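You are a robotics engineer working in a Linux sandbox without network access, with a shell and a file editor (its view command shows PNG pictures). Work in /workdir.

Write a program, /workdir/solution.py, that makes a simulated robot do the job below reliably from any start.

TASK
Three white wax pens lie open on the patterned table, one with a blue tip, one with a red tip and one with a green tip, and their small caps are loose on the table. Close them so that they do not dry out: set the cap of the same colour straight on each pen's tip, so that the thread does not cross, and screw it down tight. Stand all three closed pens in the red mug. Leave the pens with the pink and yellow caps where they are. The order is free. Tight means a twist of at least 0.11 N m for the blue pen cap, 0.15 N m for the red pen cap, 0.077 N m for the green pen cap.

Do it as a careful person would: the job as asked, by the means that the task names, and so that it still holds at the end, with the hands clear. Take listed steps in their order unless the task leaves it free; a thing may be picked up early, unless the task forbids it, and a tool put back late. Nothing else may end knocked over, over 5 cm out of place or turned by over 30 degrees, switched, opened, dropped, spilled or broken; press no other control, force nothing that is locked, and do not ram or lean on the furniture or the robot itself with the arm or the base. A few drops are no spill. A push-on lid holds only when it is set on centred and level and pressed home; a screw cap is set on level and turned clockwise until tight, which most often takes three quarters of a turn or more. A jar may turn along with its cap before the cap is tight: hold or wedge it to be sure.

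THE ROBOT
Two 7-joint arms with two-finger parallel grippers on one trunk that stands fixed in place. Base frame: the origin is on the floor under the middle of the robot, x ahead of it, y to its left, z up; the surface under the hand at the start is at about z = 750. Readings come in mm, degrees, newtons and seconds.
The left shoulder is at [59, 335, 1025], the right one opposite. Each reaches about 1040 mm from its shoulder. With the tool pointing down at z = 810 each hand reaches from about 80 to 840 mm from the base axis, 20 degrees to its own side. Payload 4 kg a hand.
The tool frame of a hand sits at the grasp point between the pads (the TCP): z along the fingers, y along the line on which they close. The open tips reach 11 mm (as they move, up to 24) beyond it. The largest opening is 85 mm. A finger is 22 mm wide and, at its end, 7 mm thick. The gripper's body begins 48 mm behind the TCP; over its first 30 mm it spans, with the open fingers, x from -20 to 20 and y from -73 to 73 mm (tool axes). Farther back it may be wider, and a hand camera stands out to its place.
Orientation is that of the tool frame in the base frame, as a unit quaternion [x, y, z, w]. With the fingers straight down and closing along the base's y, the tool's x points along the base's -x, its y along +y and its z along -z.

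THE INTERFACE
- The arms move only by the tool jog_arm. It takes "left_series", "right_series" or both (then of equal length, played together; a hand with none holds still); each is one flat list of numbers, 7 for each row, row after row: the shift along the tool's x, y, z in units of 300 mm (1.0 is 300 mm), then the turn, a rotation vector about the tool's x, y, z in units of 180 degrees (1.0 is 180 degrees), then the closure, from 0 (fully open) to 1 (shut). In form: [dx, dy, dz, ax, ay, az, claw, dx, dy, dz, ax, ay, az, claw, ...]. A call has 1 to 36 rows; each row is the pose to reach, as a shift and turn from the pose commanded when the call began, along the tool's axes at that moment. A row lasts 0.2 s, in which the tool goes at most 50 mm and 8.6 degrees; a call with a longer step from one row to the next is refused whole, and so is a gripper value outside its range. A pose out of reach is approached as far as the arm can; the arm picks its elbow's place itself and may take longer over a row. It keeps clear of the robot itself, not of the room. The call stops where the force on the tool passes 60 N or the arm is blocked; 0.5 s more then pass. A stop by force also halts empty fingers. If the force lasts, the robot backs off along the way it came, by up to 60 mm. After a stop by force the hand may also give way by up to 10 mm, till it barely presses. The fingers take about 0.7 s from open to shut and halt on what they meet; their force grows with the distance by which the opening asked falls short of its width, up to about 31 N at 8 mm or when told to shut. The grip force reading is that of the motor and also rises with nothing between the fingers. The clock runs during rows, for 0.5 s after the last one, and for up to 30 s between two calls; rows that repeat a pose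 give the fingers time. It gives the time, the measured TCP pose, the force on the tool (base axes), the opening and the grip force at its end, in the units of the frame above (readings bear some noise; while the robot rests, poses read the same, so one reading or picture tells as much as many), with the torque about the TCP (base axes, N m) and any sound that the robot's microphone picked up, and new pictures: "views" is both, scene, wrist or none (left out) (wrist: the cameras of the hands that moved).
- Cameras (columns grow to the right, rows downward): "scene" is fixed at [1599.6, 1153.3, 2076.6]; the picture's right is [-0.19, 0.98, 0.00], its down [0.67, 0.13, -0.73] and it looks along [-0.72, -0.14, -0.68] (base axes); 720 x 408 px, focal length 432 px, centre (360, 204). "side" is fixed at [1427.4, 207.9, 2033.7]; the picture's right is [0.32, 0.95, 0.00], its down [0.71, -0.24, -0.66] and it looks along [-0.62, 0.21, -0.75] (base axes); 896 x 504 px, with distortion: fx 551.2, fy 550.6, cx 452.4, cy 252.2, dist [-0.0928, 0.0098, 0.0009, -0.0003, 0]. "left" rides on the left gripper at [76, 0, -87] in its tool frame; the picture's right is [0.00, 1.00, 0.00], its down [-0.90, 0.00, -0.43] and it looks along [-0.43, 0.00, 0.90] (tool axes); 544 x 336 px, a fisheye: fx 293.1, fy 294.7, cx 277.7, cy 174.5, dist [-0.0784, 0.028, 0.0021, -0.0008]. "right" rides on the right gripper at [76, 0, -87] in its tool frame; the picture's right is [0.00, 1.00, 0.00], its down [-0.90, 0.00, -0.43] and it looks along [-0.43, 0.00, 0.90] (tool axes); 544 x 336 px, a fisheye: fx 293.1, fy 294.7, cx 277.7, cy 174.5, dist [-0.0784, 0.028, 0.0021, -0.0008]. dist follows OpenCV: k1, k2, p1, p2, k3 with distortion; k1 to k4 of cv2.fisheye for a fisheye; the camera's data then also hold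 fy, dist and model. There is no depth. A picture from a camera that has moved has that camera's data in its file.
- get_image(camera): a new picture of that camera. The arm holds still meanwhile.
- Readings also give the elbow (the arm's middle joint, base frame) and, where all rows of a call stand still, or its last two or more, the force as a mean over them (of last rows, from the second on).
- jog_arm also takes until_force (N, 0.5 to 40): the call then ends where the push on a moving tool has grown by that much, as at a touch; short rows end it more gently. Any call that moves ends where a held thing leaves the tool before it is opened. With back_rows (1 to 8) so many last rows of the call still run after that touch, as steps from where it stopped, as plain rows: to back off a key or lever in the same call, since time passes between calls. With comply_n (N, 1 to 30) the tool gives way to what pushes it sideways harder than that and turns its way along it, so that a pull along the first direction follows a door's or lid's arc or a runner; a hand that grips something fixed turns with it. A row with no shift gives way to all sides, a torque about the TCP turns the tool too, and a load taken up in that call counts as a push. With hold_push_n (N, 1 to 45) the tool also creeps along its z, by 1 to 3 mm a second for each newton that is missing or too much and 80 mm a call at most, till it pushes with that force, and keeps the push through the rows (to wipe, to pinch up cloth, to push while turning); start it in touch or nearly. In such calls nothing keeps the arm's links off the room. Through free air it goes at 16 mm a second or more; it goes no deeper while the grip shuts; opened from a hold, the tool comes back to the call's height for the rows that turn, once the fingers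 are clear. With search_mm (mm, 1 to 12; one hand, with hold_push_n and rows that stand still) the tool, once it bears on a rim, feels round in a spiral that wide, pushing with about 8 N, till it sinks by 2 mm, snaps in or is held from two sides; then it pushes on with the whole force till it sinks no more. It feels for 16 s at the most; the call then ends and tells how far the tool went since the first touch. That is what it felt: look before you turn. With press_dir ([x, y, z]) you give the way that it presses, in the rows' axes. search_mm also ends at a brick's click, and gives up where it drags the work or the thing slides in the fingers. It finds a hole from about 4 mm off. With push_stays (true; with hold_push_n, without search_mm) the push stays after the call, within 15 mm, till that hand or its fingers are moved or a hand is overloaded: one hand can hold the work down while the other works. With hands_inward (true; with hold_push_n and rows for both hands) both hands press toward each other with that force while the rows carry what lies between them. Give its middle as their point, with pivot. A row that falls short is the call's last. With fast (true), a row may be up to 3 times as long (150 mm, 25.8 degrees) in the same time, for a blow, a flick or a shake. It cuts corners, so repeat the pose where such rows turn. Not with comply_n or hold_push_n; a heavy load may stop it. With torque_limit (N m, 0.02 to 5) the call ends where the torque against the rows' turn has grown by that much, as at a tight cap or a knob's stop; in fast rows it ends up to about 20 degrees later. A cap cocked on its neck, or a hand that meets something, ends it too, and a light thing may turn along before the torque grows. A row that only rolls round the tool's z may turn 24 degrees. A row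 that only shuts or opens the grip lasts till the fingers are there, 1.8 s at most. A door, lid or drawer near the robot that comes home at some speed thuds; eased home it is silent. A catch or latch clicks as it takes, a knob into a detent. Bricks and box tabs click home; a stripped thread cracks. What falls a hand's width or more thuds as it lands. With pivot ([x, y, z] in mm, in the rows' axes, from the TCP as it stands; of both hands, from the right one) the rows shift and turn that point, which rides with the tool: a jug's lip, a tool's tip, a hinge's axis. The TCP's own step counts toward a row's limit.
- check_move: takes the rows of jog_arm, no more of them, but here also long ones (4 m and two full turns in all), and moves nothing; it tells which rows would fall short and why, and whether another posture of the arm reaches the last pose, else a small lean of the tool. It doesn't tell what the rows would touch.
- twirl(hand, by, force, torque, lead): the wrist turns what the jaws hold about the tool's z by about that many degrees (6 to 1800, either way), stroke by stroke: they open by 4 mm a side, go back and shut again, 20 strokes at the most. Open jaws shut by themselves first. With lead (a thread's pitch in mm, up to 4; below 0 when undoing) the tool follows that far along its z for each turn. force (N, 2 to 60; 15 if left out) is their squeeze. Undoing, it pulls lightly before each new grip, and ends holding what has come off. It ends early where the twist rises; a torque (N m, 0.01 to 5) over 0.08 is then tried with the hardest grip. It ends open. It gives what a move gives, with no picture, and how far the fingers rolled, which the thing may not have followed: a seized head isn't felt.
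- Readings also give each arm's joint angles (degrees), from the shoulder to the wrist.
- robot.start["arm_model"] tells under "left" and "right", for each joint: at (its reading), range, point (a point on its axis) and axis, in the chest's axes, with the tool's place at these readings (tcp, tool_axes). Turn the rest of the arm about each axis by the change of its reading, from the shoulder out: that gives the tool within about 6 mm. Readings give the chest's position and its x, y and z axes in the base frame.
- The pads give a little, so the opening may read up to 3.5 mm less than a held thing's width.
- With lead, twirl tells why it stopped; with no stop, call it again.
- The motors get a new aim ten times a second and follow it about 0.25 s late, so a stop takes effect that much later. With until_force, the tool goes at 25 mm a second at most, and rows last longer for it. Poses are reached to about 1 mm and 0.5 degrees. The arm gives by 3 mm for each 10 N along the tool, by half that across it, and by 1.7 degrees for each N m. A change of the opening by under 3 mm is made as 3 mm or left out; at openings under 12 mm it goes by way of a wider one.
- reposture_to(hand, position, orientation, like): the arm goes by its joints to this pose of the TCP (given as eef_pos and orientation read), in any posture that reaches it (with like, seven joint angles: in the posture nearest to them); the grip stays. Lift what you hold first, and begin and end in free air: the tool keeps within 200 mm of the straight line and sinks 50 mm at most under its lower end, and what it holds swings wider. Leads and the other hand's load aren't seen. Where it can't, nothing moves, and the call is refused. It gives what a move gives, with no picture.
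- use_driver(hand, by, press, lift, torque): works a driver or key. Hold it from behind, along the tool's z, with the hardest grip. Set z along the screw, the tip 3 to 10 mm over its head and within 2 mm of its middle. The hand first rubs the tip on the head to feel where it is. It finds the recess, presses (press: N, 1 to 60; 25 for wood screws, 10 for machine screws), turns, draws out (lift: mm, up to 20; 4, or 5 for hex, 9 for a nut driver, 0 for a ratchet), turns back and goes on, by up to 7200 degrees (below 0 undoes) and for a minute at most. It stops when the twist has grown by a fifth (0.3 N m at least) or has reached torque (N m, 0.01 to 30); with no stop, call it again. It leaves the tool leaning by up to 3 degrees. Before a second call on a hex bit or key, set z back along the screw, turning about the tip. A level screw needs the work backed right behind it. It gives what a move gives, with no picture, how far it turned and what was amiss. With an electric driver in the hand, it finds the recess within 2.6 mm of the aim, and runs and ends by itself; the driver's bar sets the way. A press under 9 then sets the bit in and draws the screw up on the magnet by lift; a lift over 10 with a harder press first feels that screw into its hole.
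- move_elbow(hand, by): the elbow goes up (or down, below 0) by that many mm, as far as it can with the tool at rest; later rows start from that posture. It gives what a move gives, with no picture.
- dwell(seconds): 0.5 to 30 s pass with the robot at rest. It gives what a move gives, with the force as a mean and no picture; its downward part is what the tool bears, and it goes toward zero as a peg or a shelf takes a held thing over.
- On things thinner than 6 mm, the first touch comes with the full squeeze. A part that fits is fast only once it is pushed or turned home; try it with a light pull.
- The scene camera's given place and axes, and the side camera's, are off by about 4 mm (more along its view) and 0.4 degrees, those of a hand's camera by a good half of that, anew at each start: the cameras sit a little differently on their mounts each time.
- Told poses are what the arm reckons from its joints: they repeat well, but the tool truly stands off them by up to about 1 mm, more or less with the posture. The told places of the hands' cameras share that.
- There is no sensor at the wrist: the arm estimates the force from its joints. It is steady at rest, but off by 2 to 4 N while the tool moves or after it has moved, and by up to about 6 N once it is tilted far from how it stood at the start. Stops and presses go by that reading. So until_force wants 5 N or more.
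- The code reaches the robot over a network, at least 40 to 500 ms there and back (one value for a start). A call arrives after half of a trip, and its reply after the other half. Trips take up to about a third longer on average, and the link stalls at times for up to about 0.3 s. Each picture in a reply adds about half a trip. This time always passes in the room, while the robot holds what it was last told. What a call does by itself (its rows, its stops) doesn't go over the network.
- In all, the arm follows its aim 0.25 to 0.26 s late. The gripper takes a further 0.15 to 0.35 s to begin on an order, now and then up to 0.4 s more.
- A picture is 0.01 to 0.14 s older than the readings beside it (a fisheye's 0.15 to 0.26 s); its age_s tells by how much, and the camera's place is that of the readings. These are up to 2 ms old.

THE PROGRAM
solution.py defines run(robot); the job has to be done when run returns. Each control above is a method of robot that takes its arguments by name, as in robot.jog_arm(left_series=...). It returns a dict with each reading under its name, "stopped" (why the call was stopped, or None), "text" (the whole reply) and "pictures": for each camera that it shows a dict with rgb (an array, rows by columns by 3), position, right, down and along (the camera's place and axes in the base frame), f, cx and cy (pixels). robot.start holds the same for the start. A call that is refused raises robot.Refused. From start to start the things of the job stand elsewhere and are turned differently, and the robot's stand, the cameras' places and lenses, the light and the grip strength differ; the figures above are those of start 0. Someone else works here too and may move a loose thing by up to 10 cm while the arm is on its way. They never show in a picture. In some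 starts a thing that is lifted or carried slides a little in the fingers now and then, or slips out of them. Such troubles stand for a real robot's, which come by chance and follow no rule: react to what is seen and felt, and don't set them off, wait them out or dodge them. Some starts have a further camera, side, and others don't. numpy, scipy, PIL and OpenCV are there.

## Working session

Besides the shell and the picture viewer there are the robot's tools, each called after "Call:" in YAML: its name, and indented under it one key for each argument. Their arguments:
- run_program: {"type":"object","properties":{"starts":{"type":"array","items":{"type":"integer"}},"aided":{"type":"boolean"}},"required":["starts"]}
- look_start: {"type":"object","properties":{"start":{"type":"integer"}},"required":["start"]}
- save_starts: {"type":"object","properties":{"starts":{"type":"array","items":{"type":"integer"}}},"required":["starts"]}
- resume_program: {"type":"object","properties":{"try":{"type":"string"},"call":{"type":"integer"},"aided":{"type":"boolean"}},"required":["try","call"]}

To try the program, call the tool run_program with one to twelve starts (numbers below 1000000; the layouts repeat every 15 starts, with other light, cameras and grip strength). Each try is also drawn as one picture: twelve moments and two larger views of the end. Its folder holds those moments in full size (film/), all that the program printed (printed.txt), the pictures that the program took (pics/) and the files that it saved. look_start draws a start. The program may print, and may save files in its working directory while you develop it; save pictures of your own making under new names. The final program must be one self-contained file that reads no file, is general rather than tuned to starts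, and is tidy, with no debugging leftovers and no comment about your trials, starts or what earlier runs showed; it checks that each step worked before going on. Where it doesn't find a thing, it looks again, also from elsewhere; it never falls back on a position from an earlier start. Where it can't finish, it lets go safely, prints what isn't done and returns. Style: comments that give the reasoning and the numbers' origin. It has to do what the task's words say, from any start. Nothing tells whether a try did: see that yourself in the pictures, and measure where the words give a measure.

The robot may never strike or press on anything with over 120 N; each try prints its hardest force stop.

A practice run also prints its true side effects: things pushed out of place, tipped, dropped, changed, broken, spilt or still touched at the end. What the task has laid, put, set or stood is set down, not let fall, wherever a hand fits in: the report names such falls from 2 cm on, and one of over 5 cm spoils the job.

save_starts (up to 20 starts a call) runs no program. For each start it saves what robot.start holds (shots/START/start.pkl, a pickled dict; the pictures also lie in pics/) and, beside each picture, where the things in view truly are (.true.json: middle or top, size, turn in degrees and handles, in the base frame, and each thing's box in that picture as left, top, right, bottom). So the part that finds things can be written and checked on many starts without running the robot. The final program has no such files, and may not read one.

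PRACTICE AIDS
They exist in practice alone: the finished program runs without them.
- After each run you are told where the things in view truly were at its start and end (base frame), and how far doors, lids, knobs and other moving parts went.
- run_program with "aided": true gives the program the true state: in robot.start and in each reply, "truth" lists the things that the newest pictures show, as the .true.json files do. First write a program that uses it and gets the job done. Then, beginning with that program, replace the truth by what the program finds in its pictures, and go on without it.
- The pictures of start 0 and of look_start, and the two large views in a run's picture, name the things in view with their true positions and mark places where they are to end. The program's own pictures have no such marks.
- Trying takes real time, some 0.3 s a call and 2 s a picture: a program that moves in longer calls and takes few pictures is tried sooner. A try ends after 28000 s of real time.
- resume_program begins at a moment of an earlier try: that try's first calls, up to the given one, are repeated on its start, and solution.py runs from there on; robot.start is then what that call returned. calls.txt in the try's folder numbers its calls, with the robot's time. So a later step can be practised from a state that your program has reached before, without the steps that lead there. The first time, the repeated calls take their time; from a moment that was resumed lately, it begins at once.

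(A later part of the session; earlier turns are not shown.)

```bash
cd /workdir && sed -n 1,420p src/c_job.py
```

```text
from b_arms import *  #DBG


# -------------------------------------------------------------------- planning

OPEN = 40.0             # opening for an approach: 9 mm to spare on each side
TIPS = 23.5             # shut on a pen, the fingers end this far beyond the TCP
TRAVEL = 945.0          # TCP height at which the tips pass 50 mm over pens in the mug
LOOKOUT = 1010.0        # the same for a hanging pen, less 25; also the height for searching
MIDDLE = np.array([480.0, 60.0, 880.0])     # where both arms work at ease
BARREL_GRIP = 42.0      # from here the left camera sees the pen up to 20 mm past its tip
CAP_GRIP = 33.0         # tool z of a held cap's mouth: its last 10 mm stay in sight

# The hand as balls (x, y, z, radius) in the tool frame, from the robot's
# description: fingers at the approach opening, knuckles, body, wrist, camera.
HAND = np.array([(x, side * y, z, radius) for side in (1, -1) for x, y, z, radius in (
    (6, 23, 17, 6), (-6, 23, 17, 6), (0, 24, 0, 12), (0, 32, -25, 16), (0, 50, -60, 20), (0, 0, -65, 22),
    (0, 0, -110, 42), (0, 0, -170, 45), (0, 0, -240, 48), (0, 0, -310, 50), (78, 8, -96, 24))], float)


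def down(azimuth, pitch=0.0, roll=0.0):
    """Fingers down with the tool's x at this azimuth, then leant toward it and across it."""
    return frame(heading(azimuth), -UP) @ turn([roll, 0, 0]) @ turn([0, pitch, 0])


def azimuth_of(vector):
    return np.degrees(np.arctan2(vector[1], vector[0]))


def posts(thing):
    """A thing as upright cylinders (x, y, top, radius)."""
    if thing.kind == 'mug':     # as tall as the pens that may stand in it
        return [(*thing.base[:2], TABLE + MUG_FLOOR + CLOSED_LENGTH, MUG_RADIUS)]
    length = CAP_LENGTH if thing.kind == 'cap' else CLOSED_LENGTH
    return [(*(thing.at(along) + RADIUS * UP), RADIUS + 2) for along in np.linspace(RADIUS, length - RADIUS, 7)]


def room(balls, obstacles):
    """The narrowest gap between any of these balls and any of these posts."""
    if not obstacles:
        return np.inf
    obstacles = np.array(obstacles)
    beside = apart(balls[:, None], obstacles) - obstacles[:, 3]
    above = balls[:, None, 2] - obstacles[:, 2]
    return (np.hypot(np.maximum(beside, 0), np.maximum(above, 0)) - balls[:, 3:]).min()


def crowding(pose, obstacles):
    """A cost, to be weighed against degrees of lean, for coming near other things."""
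    gap = room(np.column_stack([pose[0] + HAND[:, :3] @ pose[1].T, HAND[:, 3]]), obstacles)
    return 0.3 * max(0.0, 40 - gap) + 8 * max(0.0, 6 - gap)


def grasps(thing, pitches):
    """Ways to take a thing from the table across its axis, as (lean, tool pose)."""
    if thing.lying:
        # The camera goes to the side of a pen's tip or a cap's mouth.
        azimuths = [azimuth_of(-thing.axis if thing.kind == 'cap' else thing.axis)]
    else:
        azimuths = range(0, 360, 15)
    for azimuth, pitch, roll in itertools.product(azimuths, pitches, (0, 7, -7, 14, -14) if thing.lying else (0,)):
        axes = down(azimuth, pitch, roll)
        if thing.kind == 'cap' and not thing.lying and not pitch:
            point, depth = thing.base, CAP_GRIP
        else:
            point = thing.at(CAP_LENGTH / 2 if thing.kind == 'cap' else BARREL_GRIP if thing.lying else 65)
            # As deep as leaves the tips' lowest corner 3 mm over the table while the thing lies.
            lean = abs(axes[2])
            depth = TIPS - (RADIUS - 3 - 8 * lean[0] - 18 * lean[1]) / lean[2]
            if depth > TIPS - 2.5:
                continue
        yield abs(pitch) + 2 * abs(roll), (point - depth * axes[:, 2], axes)


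def backed_off(pose, height):
    """The pose drawn back along the fingers up to this height."""
    position, axes = pose
    return position + (height - position[2]) * axes[:, 2] / axes[2, 2], axes


# --------------------------------------------------------------------- the job

class Job(Rig):
    # The left hand holds a pen level-handed, its x up and its fingers to the right.
    LEVEL = frame(UP, heading(265))
    TUMBLE = 50     # a thing taken at this pitch is put down at 40 the other way: a quarter turn

    def __init__(self, robot):
        super().__init__(robot)
        self.seen = {}          # by (colour, kind): the things known to be on the table
        self.mistakes = []      # things that a closer look did not bear out
        self.stage = dict.fromkeys(TIGHT, 'open')       # then 'capped', 'tight', 'in the mug'
        for arm in (self.left, self.right):
            self.take_in(View(arm.camera, robot.start['pictures'][arm.side], arm.pose))

    # Finding things

    def take_in(self, view):
        """Note what a view shows on the table, and return that by (colour, kind)."""
        found = {}
        held = [(arm.load.colour, arm.load.kind) for arm in (self.left, self.right) if arm.load]
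        for colour, stage in self.stage.items():
            kinds = {'open': ['open pen', 'cap'], 'in the mug': []}.get(stage, ['closed pen'])
            things = things_in(view, colour, kinds + ['mug'] * (colour == 'red'))
            for thing in sorted(things, key=lambda thing: thing.kind != 'mug'):
                key = colour, thing.kind
                thing.match -= self.doubt(view, thing)
                if key in held or thing.match < (0.7 if thing.kind == 'mug' else 0.8):
                    continue
                if key not in found or thing.match > found[key].match:
                    found[key] = thing
                    # Near its old place it is the same thing, perhaps moved; else the better match wins.
                    old = self.seen.get(key)
                    if not old or apart(old.base, thing.base) < 150 or thing.match > old.match:
                        self.seen[key] = thing
        return found

    def doubt(self, view, thing):
        """By how much a match counts less: in a flat view, after a mistake, or at the mug's handle."""
        doubt = 0.004 * max(0.0, angle(view.eye - thing.base, UP) - 35)
        doubt += 0.04 * sum(wrong.kind == thing.kind and apart(wrong.base, thing.base) < 30 for wrong in self.mistakes)
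        mug = self.seen.get(('red', 'mug'))
        if mug and thing.colour == 'red' and thing.kind != 'mug':
            patch = view.pixels(thing.points(SHAPES[thing.kind][0]).mean(axis=0))
            doubt += 0.12 * (apart(view.on_level(patch, TABLE + 70), mug.base) < 80)
        return doubt

    def find(self, colour, kind):
        """A thing where it was last seen; else search the table from above, near places first."""
        key = colour, kind
        near = self.last_known.get(key, MIDDLE + [100, 0, 0])
        spots = sorted(itertools.product((380, 520, 660), (0, 160, -160, 340, -340)), key=lambda spot: apart(spot, near))
        for count, (x, y) in enumerate(spots):
            if key in self.seen:
                break
            arm = self.left if not self.left.load and (y > 0 or y == 0 and kind.endswith('pen')) else self.right
            # Changing headings take the fingers, and the mug, out of the line of sight.
            azimuth = 180 + arm.sign * (15, 60)[count % 2]
            poses = [(np.array([x, y, LOOKOUT]), down(azimuth, -pitch)) for pitch in (0, 15)]
            pose = next((pose for pose in poses if arm.reaches(*pose)), None)
            if pose and not (self.left.load and y > 200):
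                self.travel(arm, pose)
                self.take_in(arm.view())
        if key not in self.seen:
            raise Trouble(f'the {colour} {kind} is nowhere to be seen')
        return self.seen[key]

    def look_again(self, arm, thing):
        """The thing as the arm's camera shows it now: someone may have moved it."""
        key = thing.colour, thing.kind
        del self.seen[key]
        self.last_known[key] = thing.base
        if key not in self.take_in(arm.view()):
            self.mistakes.append(thing)
            raise Trouble(f'the {thing.colour} {thing.kind} is not where it was seen')
        return self.seen[key]

    def obstacles(self, arm, but=None):
        other = self.other(arm)
        things = [post for thing in self.seen.values() if thing is not but for post in posts(thing)]
        return things + [(*other.pose[0][:2], 2000, 80)] * bool(other.load)

    # Getting about

    def other(self, arm):
        return self.right if arm is self.left else self.left

    def rest(self, arm, out=330.0):
        """Take an empty hand up and out to its own side, where it overlooks the near table."""
        position = np.array([390.0, arm.sign * out, LOOKOUT])
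        if np.linalg.norm(arm.pose[0] - position) > 20:
            arm.rise(TRAVEL)
            arm.swing(position, down(180 + arm.sign * 10))

    def travel(self, arm, pose):
        """Swing to a pose above the things on the table, the other hand giving way first."""
        other = self.other(arm)
        wrist = pose[0] - Arm.WRIST * pose[1][:, 2]
        out = max(other.sign * pose[0][1], other.sign * wrist[1]) + 230     # two cameras' reach, and 30
        if other.sign * other.pose[0][1] < out - 10:
            if other.load:
                other.line(other.pose[0] * [1, 0, 1] + [0, other.sign * min(out, 480), 0])
            else:
                self.rest(other, max(out, 330))
        arm.rise(min(TRAVEL, pose[0][2]))
        arm.swing(*pose)

    # Picking up and putting down

    def choose_grasp(self, arm, thing, pitches):
        obstacles = self.obstacles(arm, but=thing)
        options = [(lean + crowding(pose, obstacles) + 0.01 * angle(pose[1][:, 0], arm.pose[1][:, 0]), pose)
                   for lean, pose in grasps(thing, pitches)
                   if arm.reaches(*pose) and arm.reaches(*backed_off(pose, TRAVEL))]
        return min(options, key=lambda option: option[0])[1] if options else None

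    def pick_up(self, thing, ways):
        """Take a thing from the table, looking at it again from high up and from close by.

        `ways` gives for a thing the (arm, pitches) to try, best first.  Returns the arm.
        """
        def choose():
            for arm, pitches in ways(thing):
                pose = self.choose_grasp(arm, thing, pitches)
                if pose:
                    return arm, pose
            raise Trouble(f'the {thing.colour} {thing.kind} is out of reach')

        def on_the_way(arm, pose):
            position, axes = arm.pose
            return (np.linalg.norm(((pose[0] - position) @ axes)[:2]) < 30
                    and Rotation.from_matrix(axes.T @ pose[1]).magnitude() < np.radians(20))

        for _ in range(7):
            arm, pose = choose()
            if not on_the_way(arm, pose):
                self.travel(arm, backed_off(pose, TRAVEL))
            elif np.linalg.norm(pose[0] - arm.pose[0]) > 80:
                arm.open(OPEN)
                arm.line(pose[0] - 55 * pose[1][:, 2], pose[1])
            else:
                break
            thing = self.look_again(arm, thing)
        else:
            raise Trouble(f'the looks at the {thing.colour} {thing.kind} do not agree')
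        arm.open(OPEN)
        arm.line(pose[0] - 35 * pose[1][:, 2], pose[1])
        if arm.line(*pose, step=5, until_force=10) and np.linalg.norm(pose[0] - arm.pose[0]) > 4:
            raise Trouble(f'the fingers met something above the {thing.colour} {thing.kind}')
        arm.grip(thing)
        del self.seen[thing.colour, thing.kind]
        arm.rise(max(MIDDLE[2], pose[0][2] + 60))
        return arm

    def check_load(self, arm):
        """See how the thing sits in the fingers now: it may have slid."""
        thing = fit_held({arm.side: arm.view()}, {arm.side: (arm.pose, arm.load, HELD)})[0][arm.side]
        if thing.match > 0.7:
            arm.load = gripped(thing)
        return thing.match > 0.7

    def put_down(self, arm, standing):
        """Stand or lay the held thing on a free spot where both hands reach it."""
        thing = arm.load
        length = CAP_LENGTH if thing.kind == 'cap' else CLOSED_LENGTH
        # The pitch at which its axis is upright, or level.
        pitch = (np.degrees(np.arctan2(thing.axis[2], thing.axis[0])) + (180 if standing else 90)) % 180 - 90
        obstacles = self.obstacles(arm)
        options = []
        for x, y, azimuth in itertools.product(range(0, 121, 40), range(-160, 81, 40), range(0, 360, 30)):
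            axes = down(azimuth, pitch)
            middle = np.array([MIDDLE[0] + x, MIDDLE[1] + y, TABLE + (length / 2 if standing else RADIUS)])
            pose = middle - axes @ thing.at(length / 2), axes
            if arm.reaches(*pose) and arm.reaches(pose[0] + 100 * UP, axes):
                placed = thing.out_of(pose)
                gap = room(np.array(posts(placed)) - [0, 0, RADIUS, 0], obstacles)
                # A lying cap is taken from the side of its top, which should thus face the shoulder.
                askew = angle(placed.axis, arm.shoulder - middle)
                options.append((max(0.0, 50 - gap) + crowding(pose, obstacles) + 0.05 * askew
                                + 0.03 * apart(middle, arm.pose[0]), pose))
        if not options or abs(pitch) > 65:
            raise Trouble(f'there is no way to put the {thing.colour} {thing.kind} down')
        position, axes = min(options, key=lambda option: option[0])[1]
        arm.rise(TRAVEL)
        self.travel(arm, (position + 130 * UP, axes))
        arm.line(position + 20 * UP, axes)
        arm.line(position - 0.5 * UP, axes, step=4, until_force=7)
        self.seen[thing.colour, thing.kind] = replace(thing.out_of((position, axes)), match=0.0)
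        arm.open(OPEN)
        arm.line(arm.pose[0] - 45 * axes[:, 2])
        arm.rise(TRAVEL)

    def fetch_pen(self, colour):
        """Bring the pen tip up in the left hand, or lay it where that can be done next."""
        def ways(pen):
            if not pen.lying:
                return [(self.left, [self.TUMBLE]), (self.right, [self.TUMBLE])]
            return [(self.left, range(0, 33, 4)), (self.left, range(-40, 51, 10)), (self.right, range(-40, 51, 10))]

        arm = self.pick_up(self.find(colour, 'open pen' if self.stage[colour] == 'open' else 'closed pen'), ways)
        if arm is self.right or not self.well_held(arm):
            self.put_down(arm, standing=False)
            return
        cap = self.seen.get((colour, 'cap'))
        aside = np.clip(cap.base[1] + 230, MIDDLE[1], 480) if cap else MIDDLE[1]
        position = np.array([MIDDLE[0], aside, MIDDLE[2]])
        self.travel(arm, (position, down(azimuth_of(self.LEVEL[:, 2]))))
        arm.line(position, self.LEVEL)

    def fetch_cap(self, colour):
        """Take the cap from above, or put it down a step nearer to standing on its mouth."""
        def ways(cap):
            if cap.axis[2] > 0.5:
                return [(self.right, [0]), (self.right, [15, 30, 45])]
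            return [(self.right, [self.TUMBLE])] + [(self.right, range(-40, 41, 10))] * int(cap.lying)

        arm = self.pick_up(self.find(colour, 'cap'), ways)
        if not self.well_held(arm):
            self.put_down(arm, standing=arm.load.axis[2] < -0.68)

    def well_held(self, arm):
        """Whether the load sits so that the other hand has room and both cameras see the neck."""
        thing = arm.load
        if arm is self.left:
            lean = np.degrees(np.arctan2(thing.axis[2], thing.axis[0]))
            return -12 < lean < 40 and 20 < (np.array([0, 0, 15]) - thing.base) @ thing.axis < 62
        return angle(thing.axis, -UP) < 12 and abs(thing.base[0]) < 8 and TIPS + 4 < thing.base[2] < TIPS + 20

    # Closing a pen

    def sight(self, cap, freedom, arms):
        """The pen in the left hand and the cap at the right one, in the base frame."""
        pen = replace(self.left.load, kind='open pen')
        things, error = fit_held({arm.side: arm.view() for arm in arms},
                                 {'left': (self.left.pose, pen, HELD), 'right': (self.right.pose, cap, freedom)})
        if min(thing.match for thing in things.values()) < 0.6:
            raise Trouble(f'the {pen.colour} pen and its cap are not both in sight')
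        for arm in (self.left, self.right):
            if arm.load:
                arm.load = replace(gripped(things[arm.side]), kind=arm.load.kind)
        position, axes = self.left.pose
        return things['left'].out_of((position + error, axes)), things['right'].out_of(self.right.pose)

    def over_pen(self, pen, mouth, cap, roll=0.0):
        """The right tool's pose that has the cap on the pen's axis, its mouth at this length.

        With no roll, the two cameras look at the neck at right angles to each other.
        """
        axes = frame(self.LEVEL[:, 1], -pen.axis) @ turn([0, 0, roll]) @ frame([1, 0, 0], -cap.axis).T
        return pen.at(mouth) - axes @ cap.base, axes

    def set_cap_on(self, colour):
        """Lower the cap over the neck by sight, and start the thread with a quarter turn."""
        left, right = self.left, self.right
        for arm in (left, right):
            if not (self.check_load(arm) and self.well_held(arm)):
                self.put_down(right, standing=right.load.axis[2] < -0.68)
                if arm is left:
                    self.put_down(left, standing=False)
                return
        start = self.over_pen(left.load.out_of((MIDDLE, self.LEVEL)), PEN_LENGTH + 30, right.load)
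        right.rise(start[0][2])
        right.swing(*start)
        if np.linalg.norm(left.pose[0] - MIDDLE) > 3:
            left.line(MIDDLE, self.LEVEL)
        pen = left.load.out_of(left.pose)

        # Stops: over the tip, over the neck, just on it, and down on the thread.
        # The arms give 0.45 mm per newton, so a cap that is caught on the neck at
        # the third stop bears only 5 N, too little to tip it in the fingers.
        for mouth, play in ((PEN_LENGTH + 7, 4.0), (NECK_TOP + 3.5, 0.6), (NECK_TOP - 3, 1.5), (MOUTH_SEATED - 1, 1.5)):
            for attempt in range(5):
                if attempt >= 2 and mouth < NECK_TOP:
                    self.wiggle()
                right.line(*self.over_pen(pen, mouth, right.load), step=8 if mouth > NECK_TOP else 2)
                pen, cap = self.sight(right.load, HELD, (left, right))
                gap = cap.base - pen.at(mouth)
                high, off = gap @ pen.axis, np.linalg.norm(np.cross(gap, pen.axis))
                print(f'   mouth {mouth}: high {high:.2f} off {off:.2f} tilt {angle(cap.axis, pen.axis):.1f}')  #DBG
                if high < 2.0 and off < play and angle(cap.axis, pen.axis) < 3 + play:
                    break
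            else:
                raise Trouble(f'the {colour} cap does not go straight on')

        # Clockwise from above, sinking with the thread.  A quarter turn is half of it.
        right.follow([self.over_pen(pen, MOUTH_SEATED - 1 - roll / 90, right.load, roll) for roll in np.linspace(3, 90, 13)])
        self.stage[colour] = 'capped'
        left.load = replace(left.load, kind='closed pen')
        right.open(OPEN)

    def wiggle(self):
        """Move the right hand round a small spiral, so that a cap caught on the neck's edge drops over it."""
        self.right.play([[*min(count / 8, 1.0) * 1.8 * heading(45 * count) / 300, 0, 0, 0] for count in range(17)]
                        + [[0] * 6])

    def sight_closed(self):
        """Bring the open right hand round the cap; tell how far and how crooked the cap is from tight."""
        left, right = self.left, self.right
        centred = Thing('cap', left.load.colour, np.array([0, 0, CAP_GRIP]), -UP)
        # Rolled by a quarter turn, the fingers stand beside the cap for the left camera.
        pose = self.over_pen(left.load.out_of(left.pose), MOUTH_TIGHT, centred, 90)
        right.open(OPEN)
        if np.linalg.norm(right.pose[0] - pose[0]) > 8 or angle(right.pose[1][:, 0], pose[1][:, 0]) > 10:
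            if np.linalg.norm(right.pose[0] - pose[0]) < 60:
                right.line(right.pose[0] - 60 * right.pose[1][:, 2])
            right.swing(pose[0] - 60 * pose[1][:, 2], pose[1])
            right.line(*pose, step=15)
        pen, cap = self.sight(centred, LOOSE, (left, right))
        right.line(*self.over_pen(pen, MOUTH_TIGHT, centred, 90))
        print('   closed', (cap.base - pen.base) @ pen.axis, angle(cap.axis, pen.axis))  #DBG
        return pen, (cap.base - pen.base) @ pen.axis - MOUTH_TIGHT, angle(cap.axis, pen.axis)

    def tighten(self, colour):
        """Screw the cap down until the wrist feels the twist, and see that it sits straight and home."""
        self.sight_closed()
        # Well over the task's twist; if the pads slip before that, just over it.
        for margin in (1.6, 1.2):
            reply = self.call('twirl', hand='right', by=300, force=30, torque=margin * TIGHT[colour], lead=3)
            felt = 'torque' in (reply['stopped'] or '')
            if felt:
                break
        pen, high, crooked = self.sight_closed()
        if not felt or high > 1.2 or crooked > 6:
            raise Trouble(f'the {colour} cap is not tight: {high:.1f} mm high, {crooked:.0f} degrees crooked')
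        self.stage[colour] = 'tight'
        self.right.grip(replace(pen, kind='closed pen'))
        self.left.open(60)
        position, axes = self.left.pose
        self.left.line(position - 140 * axes[:, 2])

    # Standing a pen in the mug

    def look_into_mug(self):
        """The mug, and by colour the places of the caps in it, seen slantwise so that its wall shows."""
        mug = self.find('red', 'mug')
        toward = heading(90) if mug.base[1] < -100 else heading(-90)
        position = np.append(mug.base[:2] + 135 * toward[:2], LOOKOUT)
        while not self.right.reaches(position, down(170)):
            position[0] -= 10
        self.right.rise(LOOKOUT)
```

```bash
cd /workdir && sed -n 420,600p src/c_job.py; cat src/build.sh; ls; ls src dev
```

```text
        self.right.rise(LOOKOUT)
        self.travel(self.right, (position, down(170)))
        del self.seen['red', 'mug']
        self.last_known['red', 'mug'] = mug.base
        view = self.right.view()
        mug = self.take_in(view).get(('red', 'mug'))
        if not mug:
            raise Trouble('the mug is not where it was seen')
        caps = {}
        for colour in TIGHT:
            pixels = np.argwhere(view.tints[colour] > 0.5)[:, ::-1]
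            spots = view.on_level(pixels, TABLE + MUG_HEIGHT)
            inside = pixels[apart(spots, mug.base) < MUG_RADIUS - 5]
            if len(inside) > 100:       # a fifth of a cap
                caps[colour] = view.on_level(inside.mean(axis=0), TABLE + MUG_HEIGHT + 10)
        print('   in mug', mug.base, {c: p - mug.base for c, p in caps.items()})  #DBG
        return mug, caps

    def stand_in_mug(self, colour):
        """Lower the pen on to the mug's floor, beside the others, and let go."""
        right = self.right
        mug, caps = self.look_into_mug()
        self.check_load(right)

        # Three pens stand 21 mm from the middle and 36 mm apart: 4 mm from the
        # wall, and with room for fingers that close along the wall.
        def misfit(azimuth):
            gaps = [apart(mug.base + 21 * heading(azimuth), cap) for cap in caps.values()]
            blocked = sum(angle(heading(azimuth), heading(tried)) < 40 for tried in self.blocked)
            return abs(min(gaps, default=0) - 37) + 50 * blocked + 0.001 * abs(azimuth - 150)

        azimuth = min(range(0, 360, 10), key=misfit)
        pen = right.load
        axes = down(azimuth % 180) @ frame([1, 0, 0], -pen.axis).T

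        def pose(out, height):
            return mug.base + out * heading(azimuth) + height * UP - axes @ pen.base, axes

        right.line(*pose(14, MUG_FLOOR + CLOSED_LENGTH + 20))
        # It enters nearer the middle, where it has 11 mm to spare both ways.
        touched = right.line(*pose(14, MUG_HEIGHT - 15), step=5, until_force=7)
        touched = touched or right.line(*pose(21, MUG_FLOOR - 1), step=5, until_force=7)
        view = right.view()
        opening = mug.points([(MUG_HEIGHT, MUG_RADIUS - 6)])
        print('   foot', pen.out_of(right.pose).base, touched, 'teal', view.mean(view.teal, opening))  #DBG
        if pen.out_of(right.pose).base[2] > TABLE + MUG_FLOOR + 12:
            self.blocked.append(azimuth)
            raise Trouble(f'the {colour} pen met something on its way into the mug')
        if view.mean(view.teal, opening) > 0.05:        # the cloth shows where its opening should be
            raise Trouble('the mug has moved')
        right.open(32)
        self.stage[colour], self.blocked = 'in the mug', []
        right.line(right.pose[0] + 30 * UP, step=10)
        right.rise(LOOKOUT)

    # The whole

    def step(self, colour):
        """Do the next thing for a pen, going by what the hands hold."""
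        if self.right.load and self.stage[colour] == 'tight':
            self.stand_in_mug(colour)
        elif self.right.load and not self.left.load:
            self.put_down(self.right, standing=True)        # frees both hands to look for the pen
        elif not self.left.load:
            self.fetch_pen(colour)
        elif self.stage[colour] != 'open':
            self.tighten(colour)
        elif not self.right.load:
            self.fetch_cap(colour)
        else:
            self.set_cap_on(colour)

    def back_off(self):
        """After a trouble: let things come to rest, and draw the hands apart."""
        self.call('dwell', seconds=1.0)
        for arm in (self.right, self.left):
            position, axes = arm.pose
            if not arm.load:
                arm.open(OPEN)
            if not (arm is self.left and arm.load) and position[2] < LOOKOUT - 20:
                arm.line(position - 50 * axes[:, 2], step=15)

    def finish(self, colour):
        troubled = False
        for _ in range(9):
            try:
                if troubled:
                    self.back_off()
                    troubled = False
                if self.stage[colour] == 'in the mug':
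                    return
                self.step(colour)
            except Trouble as trouble:
                print(trouble)
                troubled = True

    def run(self):
        self.blocked = []
        for arm in (self.left, self.right):
            self.rest(arm)
            self.take_in(arm.view())
        for colour in TIGHT:
            self.finish(colour)
        self.rest(self.left)
        self.look_into_mug()
        print(self.stage)


def run(robot):
    Job(robot).run()
#!/bin/bash
cd /workdir/src
if [ "$1" = final ]; then cat a_vision.py b_arms.py c_job.py | grep -v '#DBG' > ../solution.py
else cat a_vision.py b_arms.py c_job.py d_debug.py $2 | grep -v '^from [ab]_' > ../solution.py; fi
python3 -m py_compile ../solution.py && wc -l ../solution.py
__pycache__
dev
mont.py
pics
runs
shots
solution.py
src
start0
tab.py
v
dev:
base0.py
base1.py
c1.py
c2.py
draw.py
e1.py
e2.py
e3.py
e4.py
e5.py
e6.py
e7.py
k1.py
kin.py
m.py
mounts.pkl
mp.py
t1.py
t2.py
t3.py
v1.py
v1_0.pkl
v1_30.pkl
v1s.py
v2.py
v3.py
v4.py
v5.py
v6.py
v7.py

src:
a_vision.py
b_arms.py
build.sh
c_job.py
d_debug.py
```

```bash
cd /workdir && cat src/a_vision.py
```

```text
"""Close three wax pens with their caps and stand them in the red mug.

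The left hand picks up a pen and holds it tip up.  The right hand picks up the
cap, sets it on under the eyes of both hand cameras, screws it tight, takes the
closed pen over by the cap and lowers it on to the mug's floor.

Lengths are in mm, angles in degrees.  A pose is a pair (position, axes), with
the frame's axes as the columns of a matrix.
"""
import itertools
from dataclasses import dataclass, replace

import cv2
import numpy as np
from scipy.ndimage import map_coordinates
from scipy.optimize import least_squares
from scipy.spatial.transform import Rotation

# ------------------------------------------------------------------ the things

# Twist that counts as tight (N m), from the task, in the order of work.  Red
# goes last, since a red cap is the hardest to tell from the red mug.
TIGHT = {'green': 0.077, 'blue': 0.11, 'red': 0.15}
TABLE = 750.0

# Sizes, measured in close-up pictures.  Lengths along a pen count from its
# flat rear end, along a cap from its mouth, along the mug from its foot.
RADIUS = 11.0           # of barrel, collar and cap alike
COLLAR = 80.0           # here the white barrel ends and the coloured head begins
NECK_TOP = 97.5         # a cap that is off centre comes to rest here
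PEN_LENGTH = 111.0
CAP_LENGTH = 28.0
MOUTH_SEATED = 88.3     # the cap's mouth where the thread begins to take
MOUTH_TIGHT = 86.3      # and where it ends, half a turn later
CLOSED_LENGTH = MOUTH_TIGHT + CAP_LENGTH
MUG_RADIUS, MUG_HEIGHT, MUG_FLOOR = 39.0, 95.0, 7.0

# The coloured part of each thing, as convex pieces of rings (length, radius).
SHAPES = {
    'open pen': [[(COLLAR, 11.1), (83.3, 11.1), (85.8, 8.4)],
                 [(83, 8.55), (93, 8.55), (96.5, 7.2), (98.2, 4)],
                 [(95, 4.7), (102.5, 3), (105.3, 1.35)],
                 [(103, 1.35), (110.8, 1.35)]],
    'closed pen': [[(COLLAR, 11), (CLOSED_LENGTH, 10.6)]],
    'cap': [[(0, 10.65), (27, 10.65), (27.6, 10)]],
    'mug': [[(MUG_HEIGHT, MUG_RADIUS), (50, MUG_RADIUS), (3, MUG_RADIUS)]],
}
BARREL = [(4, RADIUS - 1), (COLLAR - 4, RADIUS - 1)]

UP = np.array([0.0, 0.0, 1.0])


def unit(vector):
    return np.asarray(vector, float) / np.linalg.norm(vector)


def heading(azimuth):
    return np.array([np.cos(np.radians(azimuth)), np.sin(np.radians(azimuth)), 0.0])


def turn(vector):
    """The matrix of a rotation vector in degrees."""
    return cv2.Rodrigues(np.radians(np.asarray(vector, float)))[0]


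def frame(x, z):
    """Axes with this z, and with x as near to the given one as can be."""
    z = unit(z)
    y = unit(np.cross(z, x))
    return np.column_stack([np.cross(y, z), y, z])


def angle(a, b):
    return np.degrees(np.arctan2(np.linalg.norm(np.cross(a, b)), np.dot(a, b)))


def apart(a, b):
    """Distance as seen from above."""
    return np.linalg.norm(np.asarray(a)[..., :2] - np.asarray(b)[..., :2], axis=-1)


CIRCLE = np.array([heading(azimuth) for azimuth in range(0, 360, 10)])


@dataclass(eq=False)
class Thing:
    """A body of revolution: the point its lengths count from, and its axis."""
    kind: str
    colour: str
    base: np.ndarray
    axis: np.ndarray
    match: float = 0.0

    def at(self, length):
        return self.base + length * self.axis

    def points(self, rings):
        """Points all round these rings (length, radius)."""
        circle = CIRCLE @ frame(np.eye(3)[abs(self.axis).argmin()], self.axis).T
        return np.vstack([self.at(length) + radius * circle for length, radius in rings])

    def out_of(self, pose):
        return replace(self, base=pose[0] + pose[1] @ self.base, axis=pose[1] @ self.axis)

    def into(self, pose):
        return replace(self, base=(self.base - pose[0]) @ pose[1], axis=self.axis @ pose[1])

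    @property
    def lying(self):
        return abs(self.axis[2]) < 0.5


# ---------------------------------------------------------------------- seeing

class Camera:
    """A hand's fisheye camera, set up from its picture at the start."""

    # Edges of a fully open finger pad in the tool frame: from, to, and the way
    # to the brighter side.  The first three bound the pad's light grey flank,
    # the last two its dark face.
    PAD_EDGES = [((11, 44.15, -24), (11, 44.15, 6), (0, 1, 0)),
                 ((11, 49.45, -24), (11, 49.45, -2), (0, -1, 0)),
                 ((11, 44.5, -26.25), (11, 49.2, -26.25), (0, 0, 1)),
                 ((-10.1, 42.5, -22), (-10.1, 42.5, 7), (0, -1, 0)),
                 ((-8, 42.75, 11), (8, 42.75, 11), (0, -1, 0))]

    def __init__(self, picture, pose):
        self.focal = np.array([picture['f'], picture['fy']])
        self.centre = np.array([picture['cx'], picture['cy']]) - 0.5
        self.angles = np.linspace(0, 1.5, 600)
        self.radii = self.angles * np.polyval([*picture['dist'][::-1], 1], self.angles ** 2)
        self.place = (np.asarray(picture['position']) - pose[0]) @ pose[1]
        self.axes = pose[1].T @ frame(picture['right'], picture['along'])
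        rgb = np.asarray(picture['rgb'], np.float32)
        self.place += self.mount_error(rgb)
        # Half of the cloth is white, so the brightest quarter of the picture is.
        least = rgb.min(axis=2)
        self.white = np.median(rgb[least >= np.percentile(least, 75)], axis=0)
        # White may be overexposed; the cloth's teal, whose blue is 0.97 of its green, is not.
        red, green, blue = cv2.split(rgb / self.white)
        teal = (red < 0.7 * green) & (green > 0.3)
        if teal.mean() > 0.05:
            self.white[2] *= np.median(blue[teal] / green[teal]) / 0.97

    def pixels(self, local):
        """Pixels of points that are given in the camera's axes."""
        off_axis = np.linalg.norm(local[..., :2], axis=-1, keepdims=True) + 1e-9
        radius = np.interp(np.arctan2(off_axis, local[..., 2:]), self.angles, self.radii)
        return self.centre + self.focal * radius * local[..., :2] / off_axis

    def rays(self, pixels):
        flat = (pixels - self.centre) / self.focal
        radius = np.linalg.norm(flat, axis=-1, keepdims=True) + 1e-9
        off_axis = np.interp(radius, self.radii, self.angles)
        return np.concatenate([flat / radius * np.sin(off_axis), np.cos(off_axis)], axis=-1)

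    def mount_error(self, rgb):
        """How far the camera sits from its told place, judged by the fingers.

        The told place is some 2 mm off on each axis, while a cap has to be
        centred to within 1 mm.  Ever finer grids look for the shift that lays
        the pads' edges on steps in brightness.
        """
        points = np.vstack([np.linspace(a, b, 12) for a, b, _ in self.PAD_EDGES])
        brighter = np.repeat([side for _, _, side in self.PAD_EDGES], 12, axis=0)
        points, brighter = (np.vstack([one, one * [1, -1, 1]]) for one in (points, brighter))
        shift = np.zeros(3)
        for step, count, blur in ((1.0, 9, 2.0), (0.3, 5, 1.0), (0.08, 5, 0.8)):
            light = cv2.GaussianBlur(np.log(rgb.max(axis=2) + 10), (0, 0), blur)
            grid = shift + step * np.array(list(itertools.product(range(-count, count + 1), repeat=3)))
            contrast = 0
            for side in (1, -1):
                beside = points + side * 0.55 * blur * brighter
                at = self.pixels((beside - self.place - grid[:, None]) @ self.axes)
                contrast += side * map_coordinates(light, [at[..., 1], at[..., 0]], order=1, mode='nearest')
            shift = grid[np.tanh(contrast / 0.7).sum(axis=1).argmax()]
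        return shift


class View:
    """One picture of a hand's camera, and the tool's pose when it was taken."""

    def __init__(self, camera, picture, pose):
        self.camera, self.pose = camera, pose
        self.eye = pose[0] + pose[1] @ camera.place
        self.axes = pose[1] @ camera.axes
        raw = cv2.GaussianBlur(np.asarray(picture['rgb'], np.float32), (0, 0), 0.7)
        self.rgb = rgb = raw / camera.white
        red, green, blue = cv2.split(rgb)
        blue[raw[..., 2] > 245] *= 1.25     # the lit top of a blue thing may be overexposed
        self.light = rgb.max(axis=2)
        scale = self.light + 0.08       # keeps the grain of black parts colourless
        self.white = (self.light - rgb.min(axis=2)) / scale < 0.22
        # Green equals blue in both colours of the cloth, white and teal, so
        # their difference shows the green and the blue things alone.  Each
        # tint is scaled to about 1 on the plastic; a second term shuts out
        # yellow, deep blue and orange.
        self.tints = {
            'green': np.minimum(green - blue, green - red) / scale / 0.28,
            'blue': np.minimum(blue - green, green - red) / scale / 0.17,
            'red': (red - np.maximum(green, blue) - abs(green - blue)) / scale / 0.5,
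        }
        self.teal = ((green - red) / scale > 0.3) & (abs(0.97 * green - blue) / scale < 0.05)

    def pixels(self, points):
        return self.camera.pixels((points - self.eye) @ self.axes)

    def on_level(self, pixels, height):
        """Where the rays of these pixels meet a level plane."""
        rays = self.camera.rays(pixels) @ self.axes.T
        return self.eye + rays * (height - self.eye[2]) / np.minimum(rays[..., 2:], -0.01)

    def outlines(self, colour):
        """The outlines of all patches of this colour of 50 pixels or more.

        Each point is moved across the outline to where the colour changes
        fastest.  Points with no clear change are left out: there the patch is
        only a glow that the plastic throws on a finger.
        """
        traced, _ = cv2.findContours(np.uint8(self.tints[colour] > 0.5), cv2.RETR_EXTERNAL, cv2.CHAIN_APPROX_NONE)
        across = np.arange(-2.5, 3.0, 0.5)
        outlines = []
        for line in (line[:, 0].astype(float) for line in traced if cv2.contourArea(line) > 50):
            along = np.roll(line, 2, axis=0) - np.roll(line, -2, axis=0)
            normals = along[:, ::-1] * [1, -1] / (np.linalg.norm(along, axis=1, keepdims=True) + 1e-9)
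            samples = np.float32(line[:, None] + across[:, None] * normals[:, None])
            changes = np.diff(cv2.remap(self.rgb, samples, None, cv2.INTER_LINEAR,
                                        borderMode=cv2.BORDER_REPLICATE), axis=1)
            whole = changes.sum(axis=1)
            weights = np.maximum((changes * whole[:, None]).sum(axis=2), 1e-6) ** 3
            shifts = weights @ (across[1:] - 0.25) / weights.sum(axis=1)
            clear = np.linalg.norm(whole, axis=1) > 0.13
            if clear.sum() >= 15:
                outlines.append((line + shifts[:, None] * normals)[clear])
        return outlines

    def hull(self, points):
        """The convex polygon that these points span in the picture."""
        corners = self.pixels(points)
        return corners[cv2.convexHull(np.float32(corners), returnPoints=False)[:, 0]]

    def outside(self, points, pixels):
        """How far each pixel lies outside that polygon (inside: below 0)."""
        corners = self.hull(points)
        sides = np.roll(corners, -1, axis=0) - corners
        normals = sides[:, ::-1] * [1, -1] / (np.linalg.norm(sides, axis=1, keepdims=True) + 1e-9)
        return (pixels @ normals.T - (corners * normals).sum(axis=1)).max(axis=1)

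    def mean(self, image, points):
        """The mean of an image over that polygon."""
        area = np.zeros(image.shape, np.uint8)
        cv2.fillConvexPoly(area, np.int32(self.hull(points).round()), 1)
        return image[area > 0].mean() if area.any() else 0.0

    def beyond(self, thing, pixels):
        """How far each pixel lies outside the thing's coloured part."""
        pieces = SHAPES[thing.kind]
        distance = np.min([self.outside(thing.points(rings), pixels) for rings in pieces], axis=0)
        # The first ring of a pen or mug bounds something white, the barrel or
        # the inside, which hides the colour when it faces the camera.
        first, second = (thing.at(length) for length, _ in pieces[0][:2])
        if thing.kind != 'cap' and (self.eye - first) @ (first - second) > 0:
            distance = np.maximum(distance, -self.outside(thing.points(pieces[0][:1]), pixels))
        return distance

    def match(self, thing):
        """Up to 1: the colour fills the thing's shape and ends there, and a barrel is white."""
        corners = self.hull(thing.points(sum(SHAPES[thing.kind], [])))
        size = np.array(self.light.shape[::-1])
        if (corners < -3).any() or (corners > size + 2).any():
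            return 0.0
        low, high = np.clip([corners.min(axis=0) - 5, corners.max(axis=0) + 6], 0, size).astype(int)
        box = np.mgrid[low[0]:high[0], low[1]:high[1]].reshape(2, -1).T
        distance = self.beyond(thing, box)
        coloured = self.tints[thing.colour][box[:, 1], box[:, 0]] > 0.5
        inside, around = coloured[distance < -0.5], coloured[(distance > 0.5) & (distance < 3)]
        if min(len(inside), len(around)) < 30:
            return 0.0
        match = inside.mean() - around.mean()
        if thing.kind.endswith('pen'):      # coloured print takes up to a tenth of a barrel
            match -= max(0.0, 0.9 - self.mean(self.white, thing.points(BARREL)))
        return match


def fit(misses, guess, doubt, scales=(4.0, 1.0)):
    """The parameters, within about `doubt` of the guess, that make the misses small.

    Misses (pixels) far over the scale count for little, so an outline may run
    along a finger or another thing for part of its way.
    """
    guess, doubt = np.asarray(guess, float), np.asarray(doubt, float)

    def costs(change, scale):
        miss = misses(guess + change * doubt) / scale
        return np.append(miss / np.sqrt(1 + miss ** 2), change)

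    change = np.zeros(len(guess))
    for scale in scales:
        change = least_squares(costs, change, args=(scale,), ftol=1e-4, max_nfev=25).x
    return guess + change * doubt


def fit_on_table(view, outline, kind, colour, lying):
    """The thing of this kind, lying or standing, that best explains an outline."""
    # The middle of the coloured part, along the axis.
    middle = {'open pen': 89, 'closed pen': 97, 'cap': 14, 'mug': 35}[kind]
    height = TABLE + (RADIUS if lying else middle)
    outline = outline[::1 + len(outline) // 120]

    def placed(x, y, azimuth):
        axis = heading(azimuth) if lying else UP
        return Thing(kind, colour, np.array([x, y, height]) - middle * axis, axis)

    def roughness(guess):
        thing = placed(*guess)
        barrel = view.mean(view.white, thing.points(BARREL)) if kind.endswith('pen') else 0
        return np.log(abs(view.beyond(thing, outline)).mean()) - 3 * barrel

    x, y, _ = view.on_level(outline.mean(axis=0), height)
    guess = min(((x, y, azimuth) for azimuth in range(0, 360 if lying else 1, 15)), key=roughness)
    scales = (20, 5, 1.5) if kind == 'mug' else (4, 1.5)
    thing = placed(*fit(lambda p: view.beyond(placed(*p), outline), guess, (30, 30, 30), scales))
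    return replace(thing, match=view.match(thing))


def things_in(view, colour, kinds):
    """Each patch of this colour as the thing on the table that it matches best."""
    things = []
    for outline in view.outlines(colour):
        spot = view.on_level(outline.mean(axis=0), TABLE + RADIUS)
        if angle(view.eye - spot, UP) > 52:     # too far off, and too flat a view, to tell
            continue
        # In square mm, a head shows about 350, a cap 400 to 700, the mug thousands.
        area = cv2.contourArea(np.float32(outline)) * (np.linalg.norm(spot - view.eye) / view.camera.focal[0]) ** 2
        fits = [fit_on_table(view, outline, kind, colour, lying)
                for kind in kinds if (area > 1500 if kind == 'mug' else 180 < area < 4000)
                for lying in ((False,) if kind == 'mug' else (False, True))]
        if fits:
            things.append(max(fits, key=lambda thing: thing.match))
    return things


def gripped(thing):
    """The thing, in the tool frame, as the closing fingers leave it: midway between them."""
    return replace(thing, base=thing.base * [1, 0, 1], axis=unit(thing.axis * [1, 0, 1]))


# By how much a thing may have shifted along, and turned about, the tool's axes:
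# between shut fingers it can only slide in their plane.
HELD = (4, 0.5, 3, 0.5, 2.5, 0.5)
LOOSE = (3, 3, 3, 4, 4, 4)


def fit_held(views, loads):
    """Where the things are that the hands have between their fingers.

    `loads` has, by side: the tool's pose, the thing in the tool frame as last
    known, and HELD or LOOSE.  The result has the things in their tool frames,
    and the left arm's error in position as against the right one's.  A camera
    that sees both things fixes how they stand to each other across its view,
    whatever the arms' errors are.
    """
    def placed(values):
        things = {}
        for (side, (_, thing, _)), change in zip(loads.items(), values[5:].reshape(-1, 6)):
            length = CAP_LENGTH / 2 if thing.kind == 'cap' else MOUTH_SEATED
            axis = turn(change[3:]) @ thing.axis
            things[side] = replace(thing, base=thing.at(length) + change[:3] - length * axis, axis=axis)
        return things

    def seen_from(viewer, values):
        errors = {'left': values[:3], 'right': 0}
        return [thing.out_of((loads[side][0][0] + errors[side] - errors[viewer], loads[side][0][1]))
                for side, thing in placed(values).items()]

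    def beyond(viewer, values, pixels):
        # Blur makes a camera's outlines a fraction of a pixel too fat or too lean.
        fat = values[3 if viewer == 'left' else 4]
        return np.min([views[viewer].beyond(thing, pixels) for thing in seen_from(viewer, values)], axis=0) - fat

    doubt = np.concatenate([(1.5, 1.5, 1.5, 0.3, 0.3), *(doubt for _, _, doubt in loads.values())])
    guess = np.zeros(len(doubt))
    near = {}
    for viewer, view in views.items():
        pixels = np.vstack([np.zeros((0, 2)), *view.outlines(loads[viewer][1].colour)])
        near[viewer] = pixels[beyond(viewer, guess, pixels) < 35]
        if viewer == 'left' and 'right' in loads:
            # An outline that runs along a finger in front of the cap is not the cap's.
            position, axes = loads['right'][0]
            facing = unit(view.eye - position) @ axes[:, 1]
            if abs(facing) > 0.7:
                finger = np.array(list(itertools.product((-14, 14), np.sign(facing) * np.array([11, 18]), (-20, 25))))
                near[viewer] = near[viewer][view.outside(position + finger @ axes.T, near[viewer]) > 0]
    values = fit(lambda values: np.concatenate([beyond(viewer, values, near[viewer]) for viewer in views]),
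                 guess, doubt, (10, 3, 1))
    things = placed(values)
    for index, thing in enumerate(things.values()):     # the share of it that shows its colour
        thing.match = max(view.mean(view.tints[thing.colour] > 0.5,
                                    seen_from(viewer, values)[index].points(SHAPES[thing.kind][:2][-1]))
                          for viewer, view in views.items())
    return things, values[:3]
```

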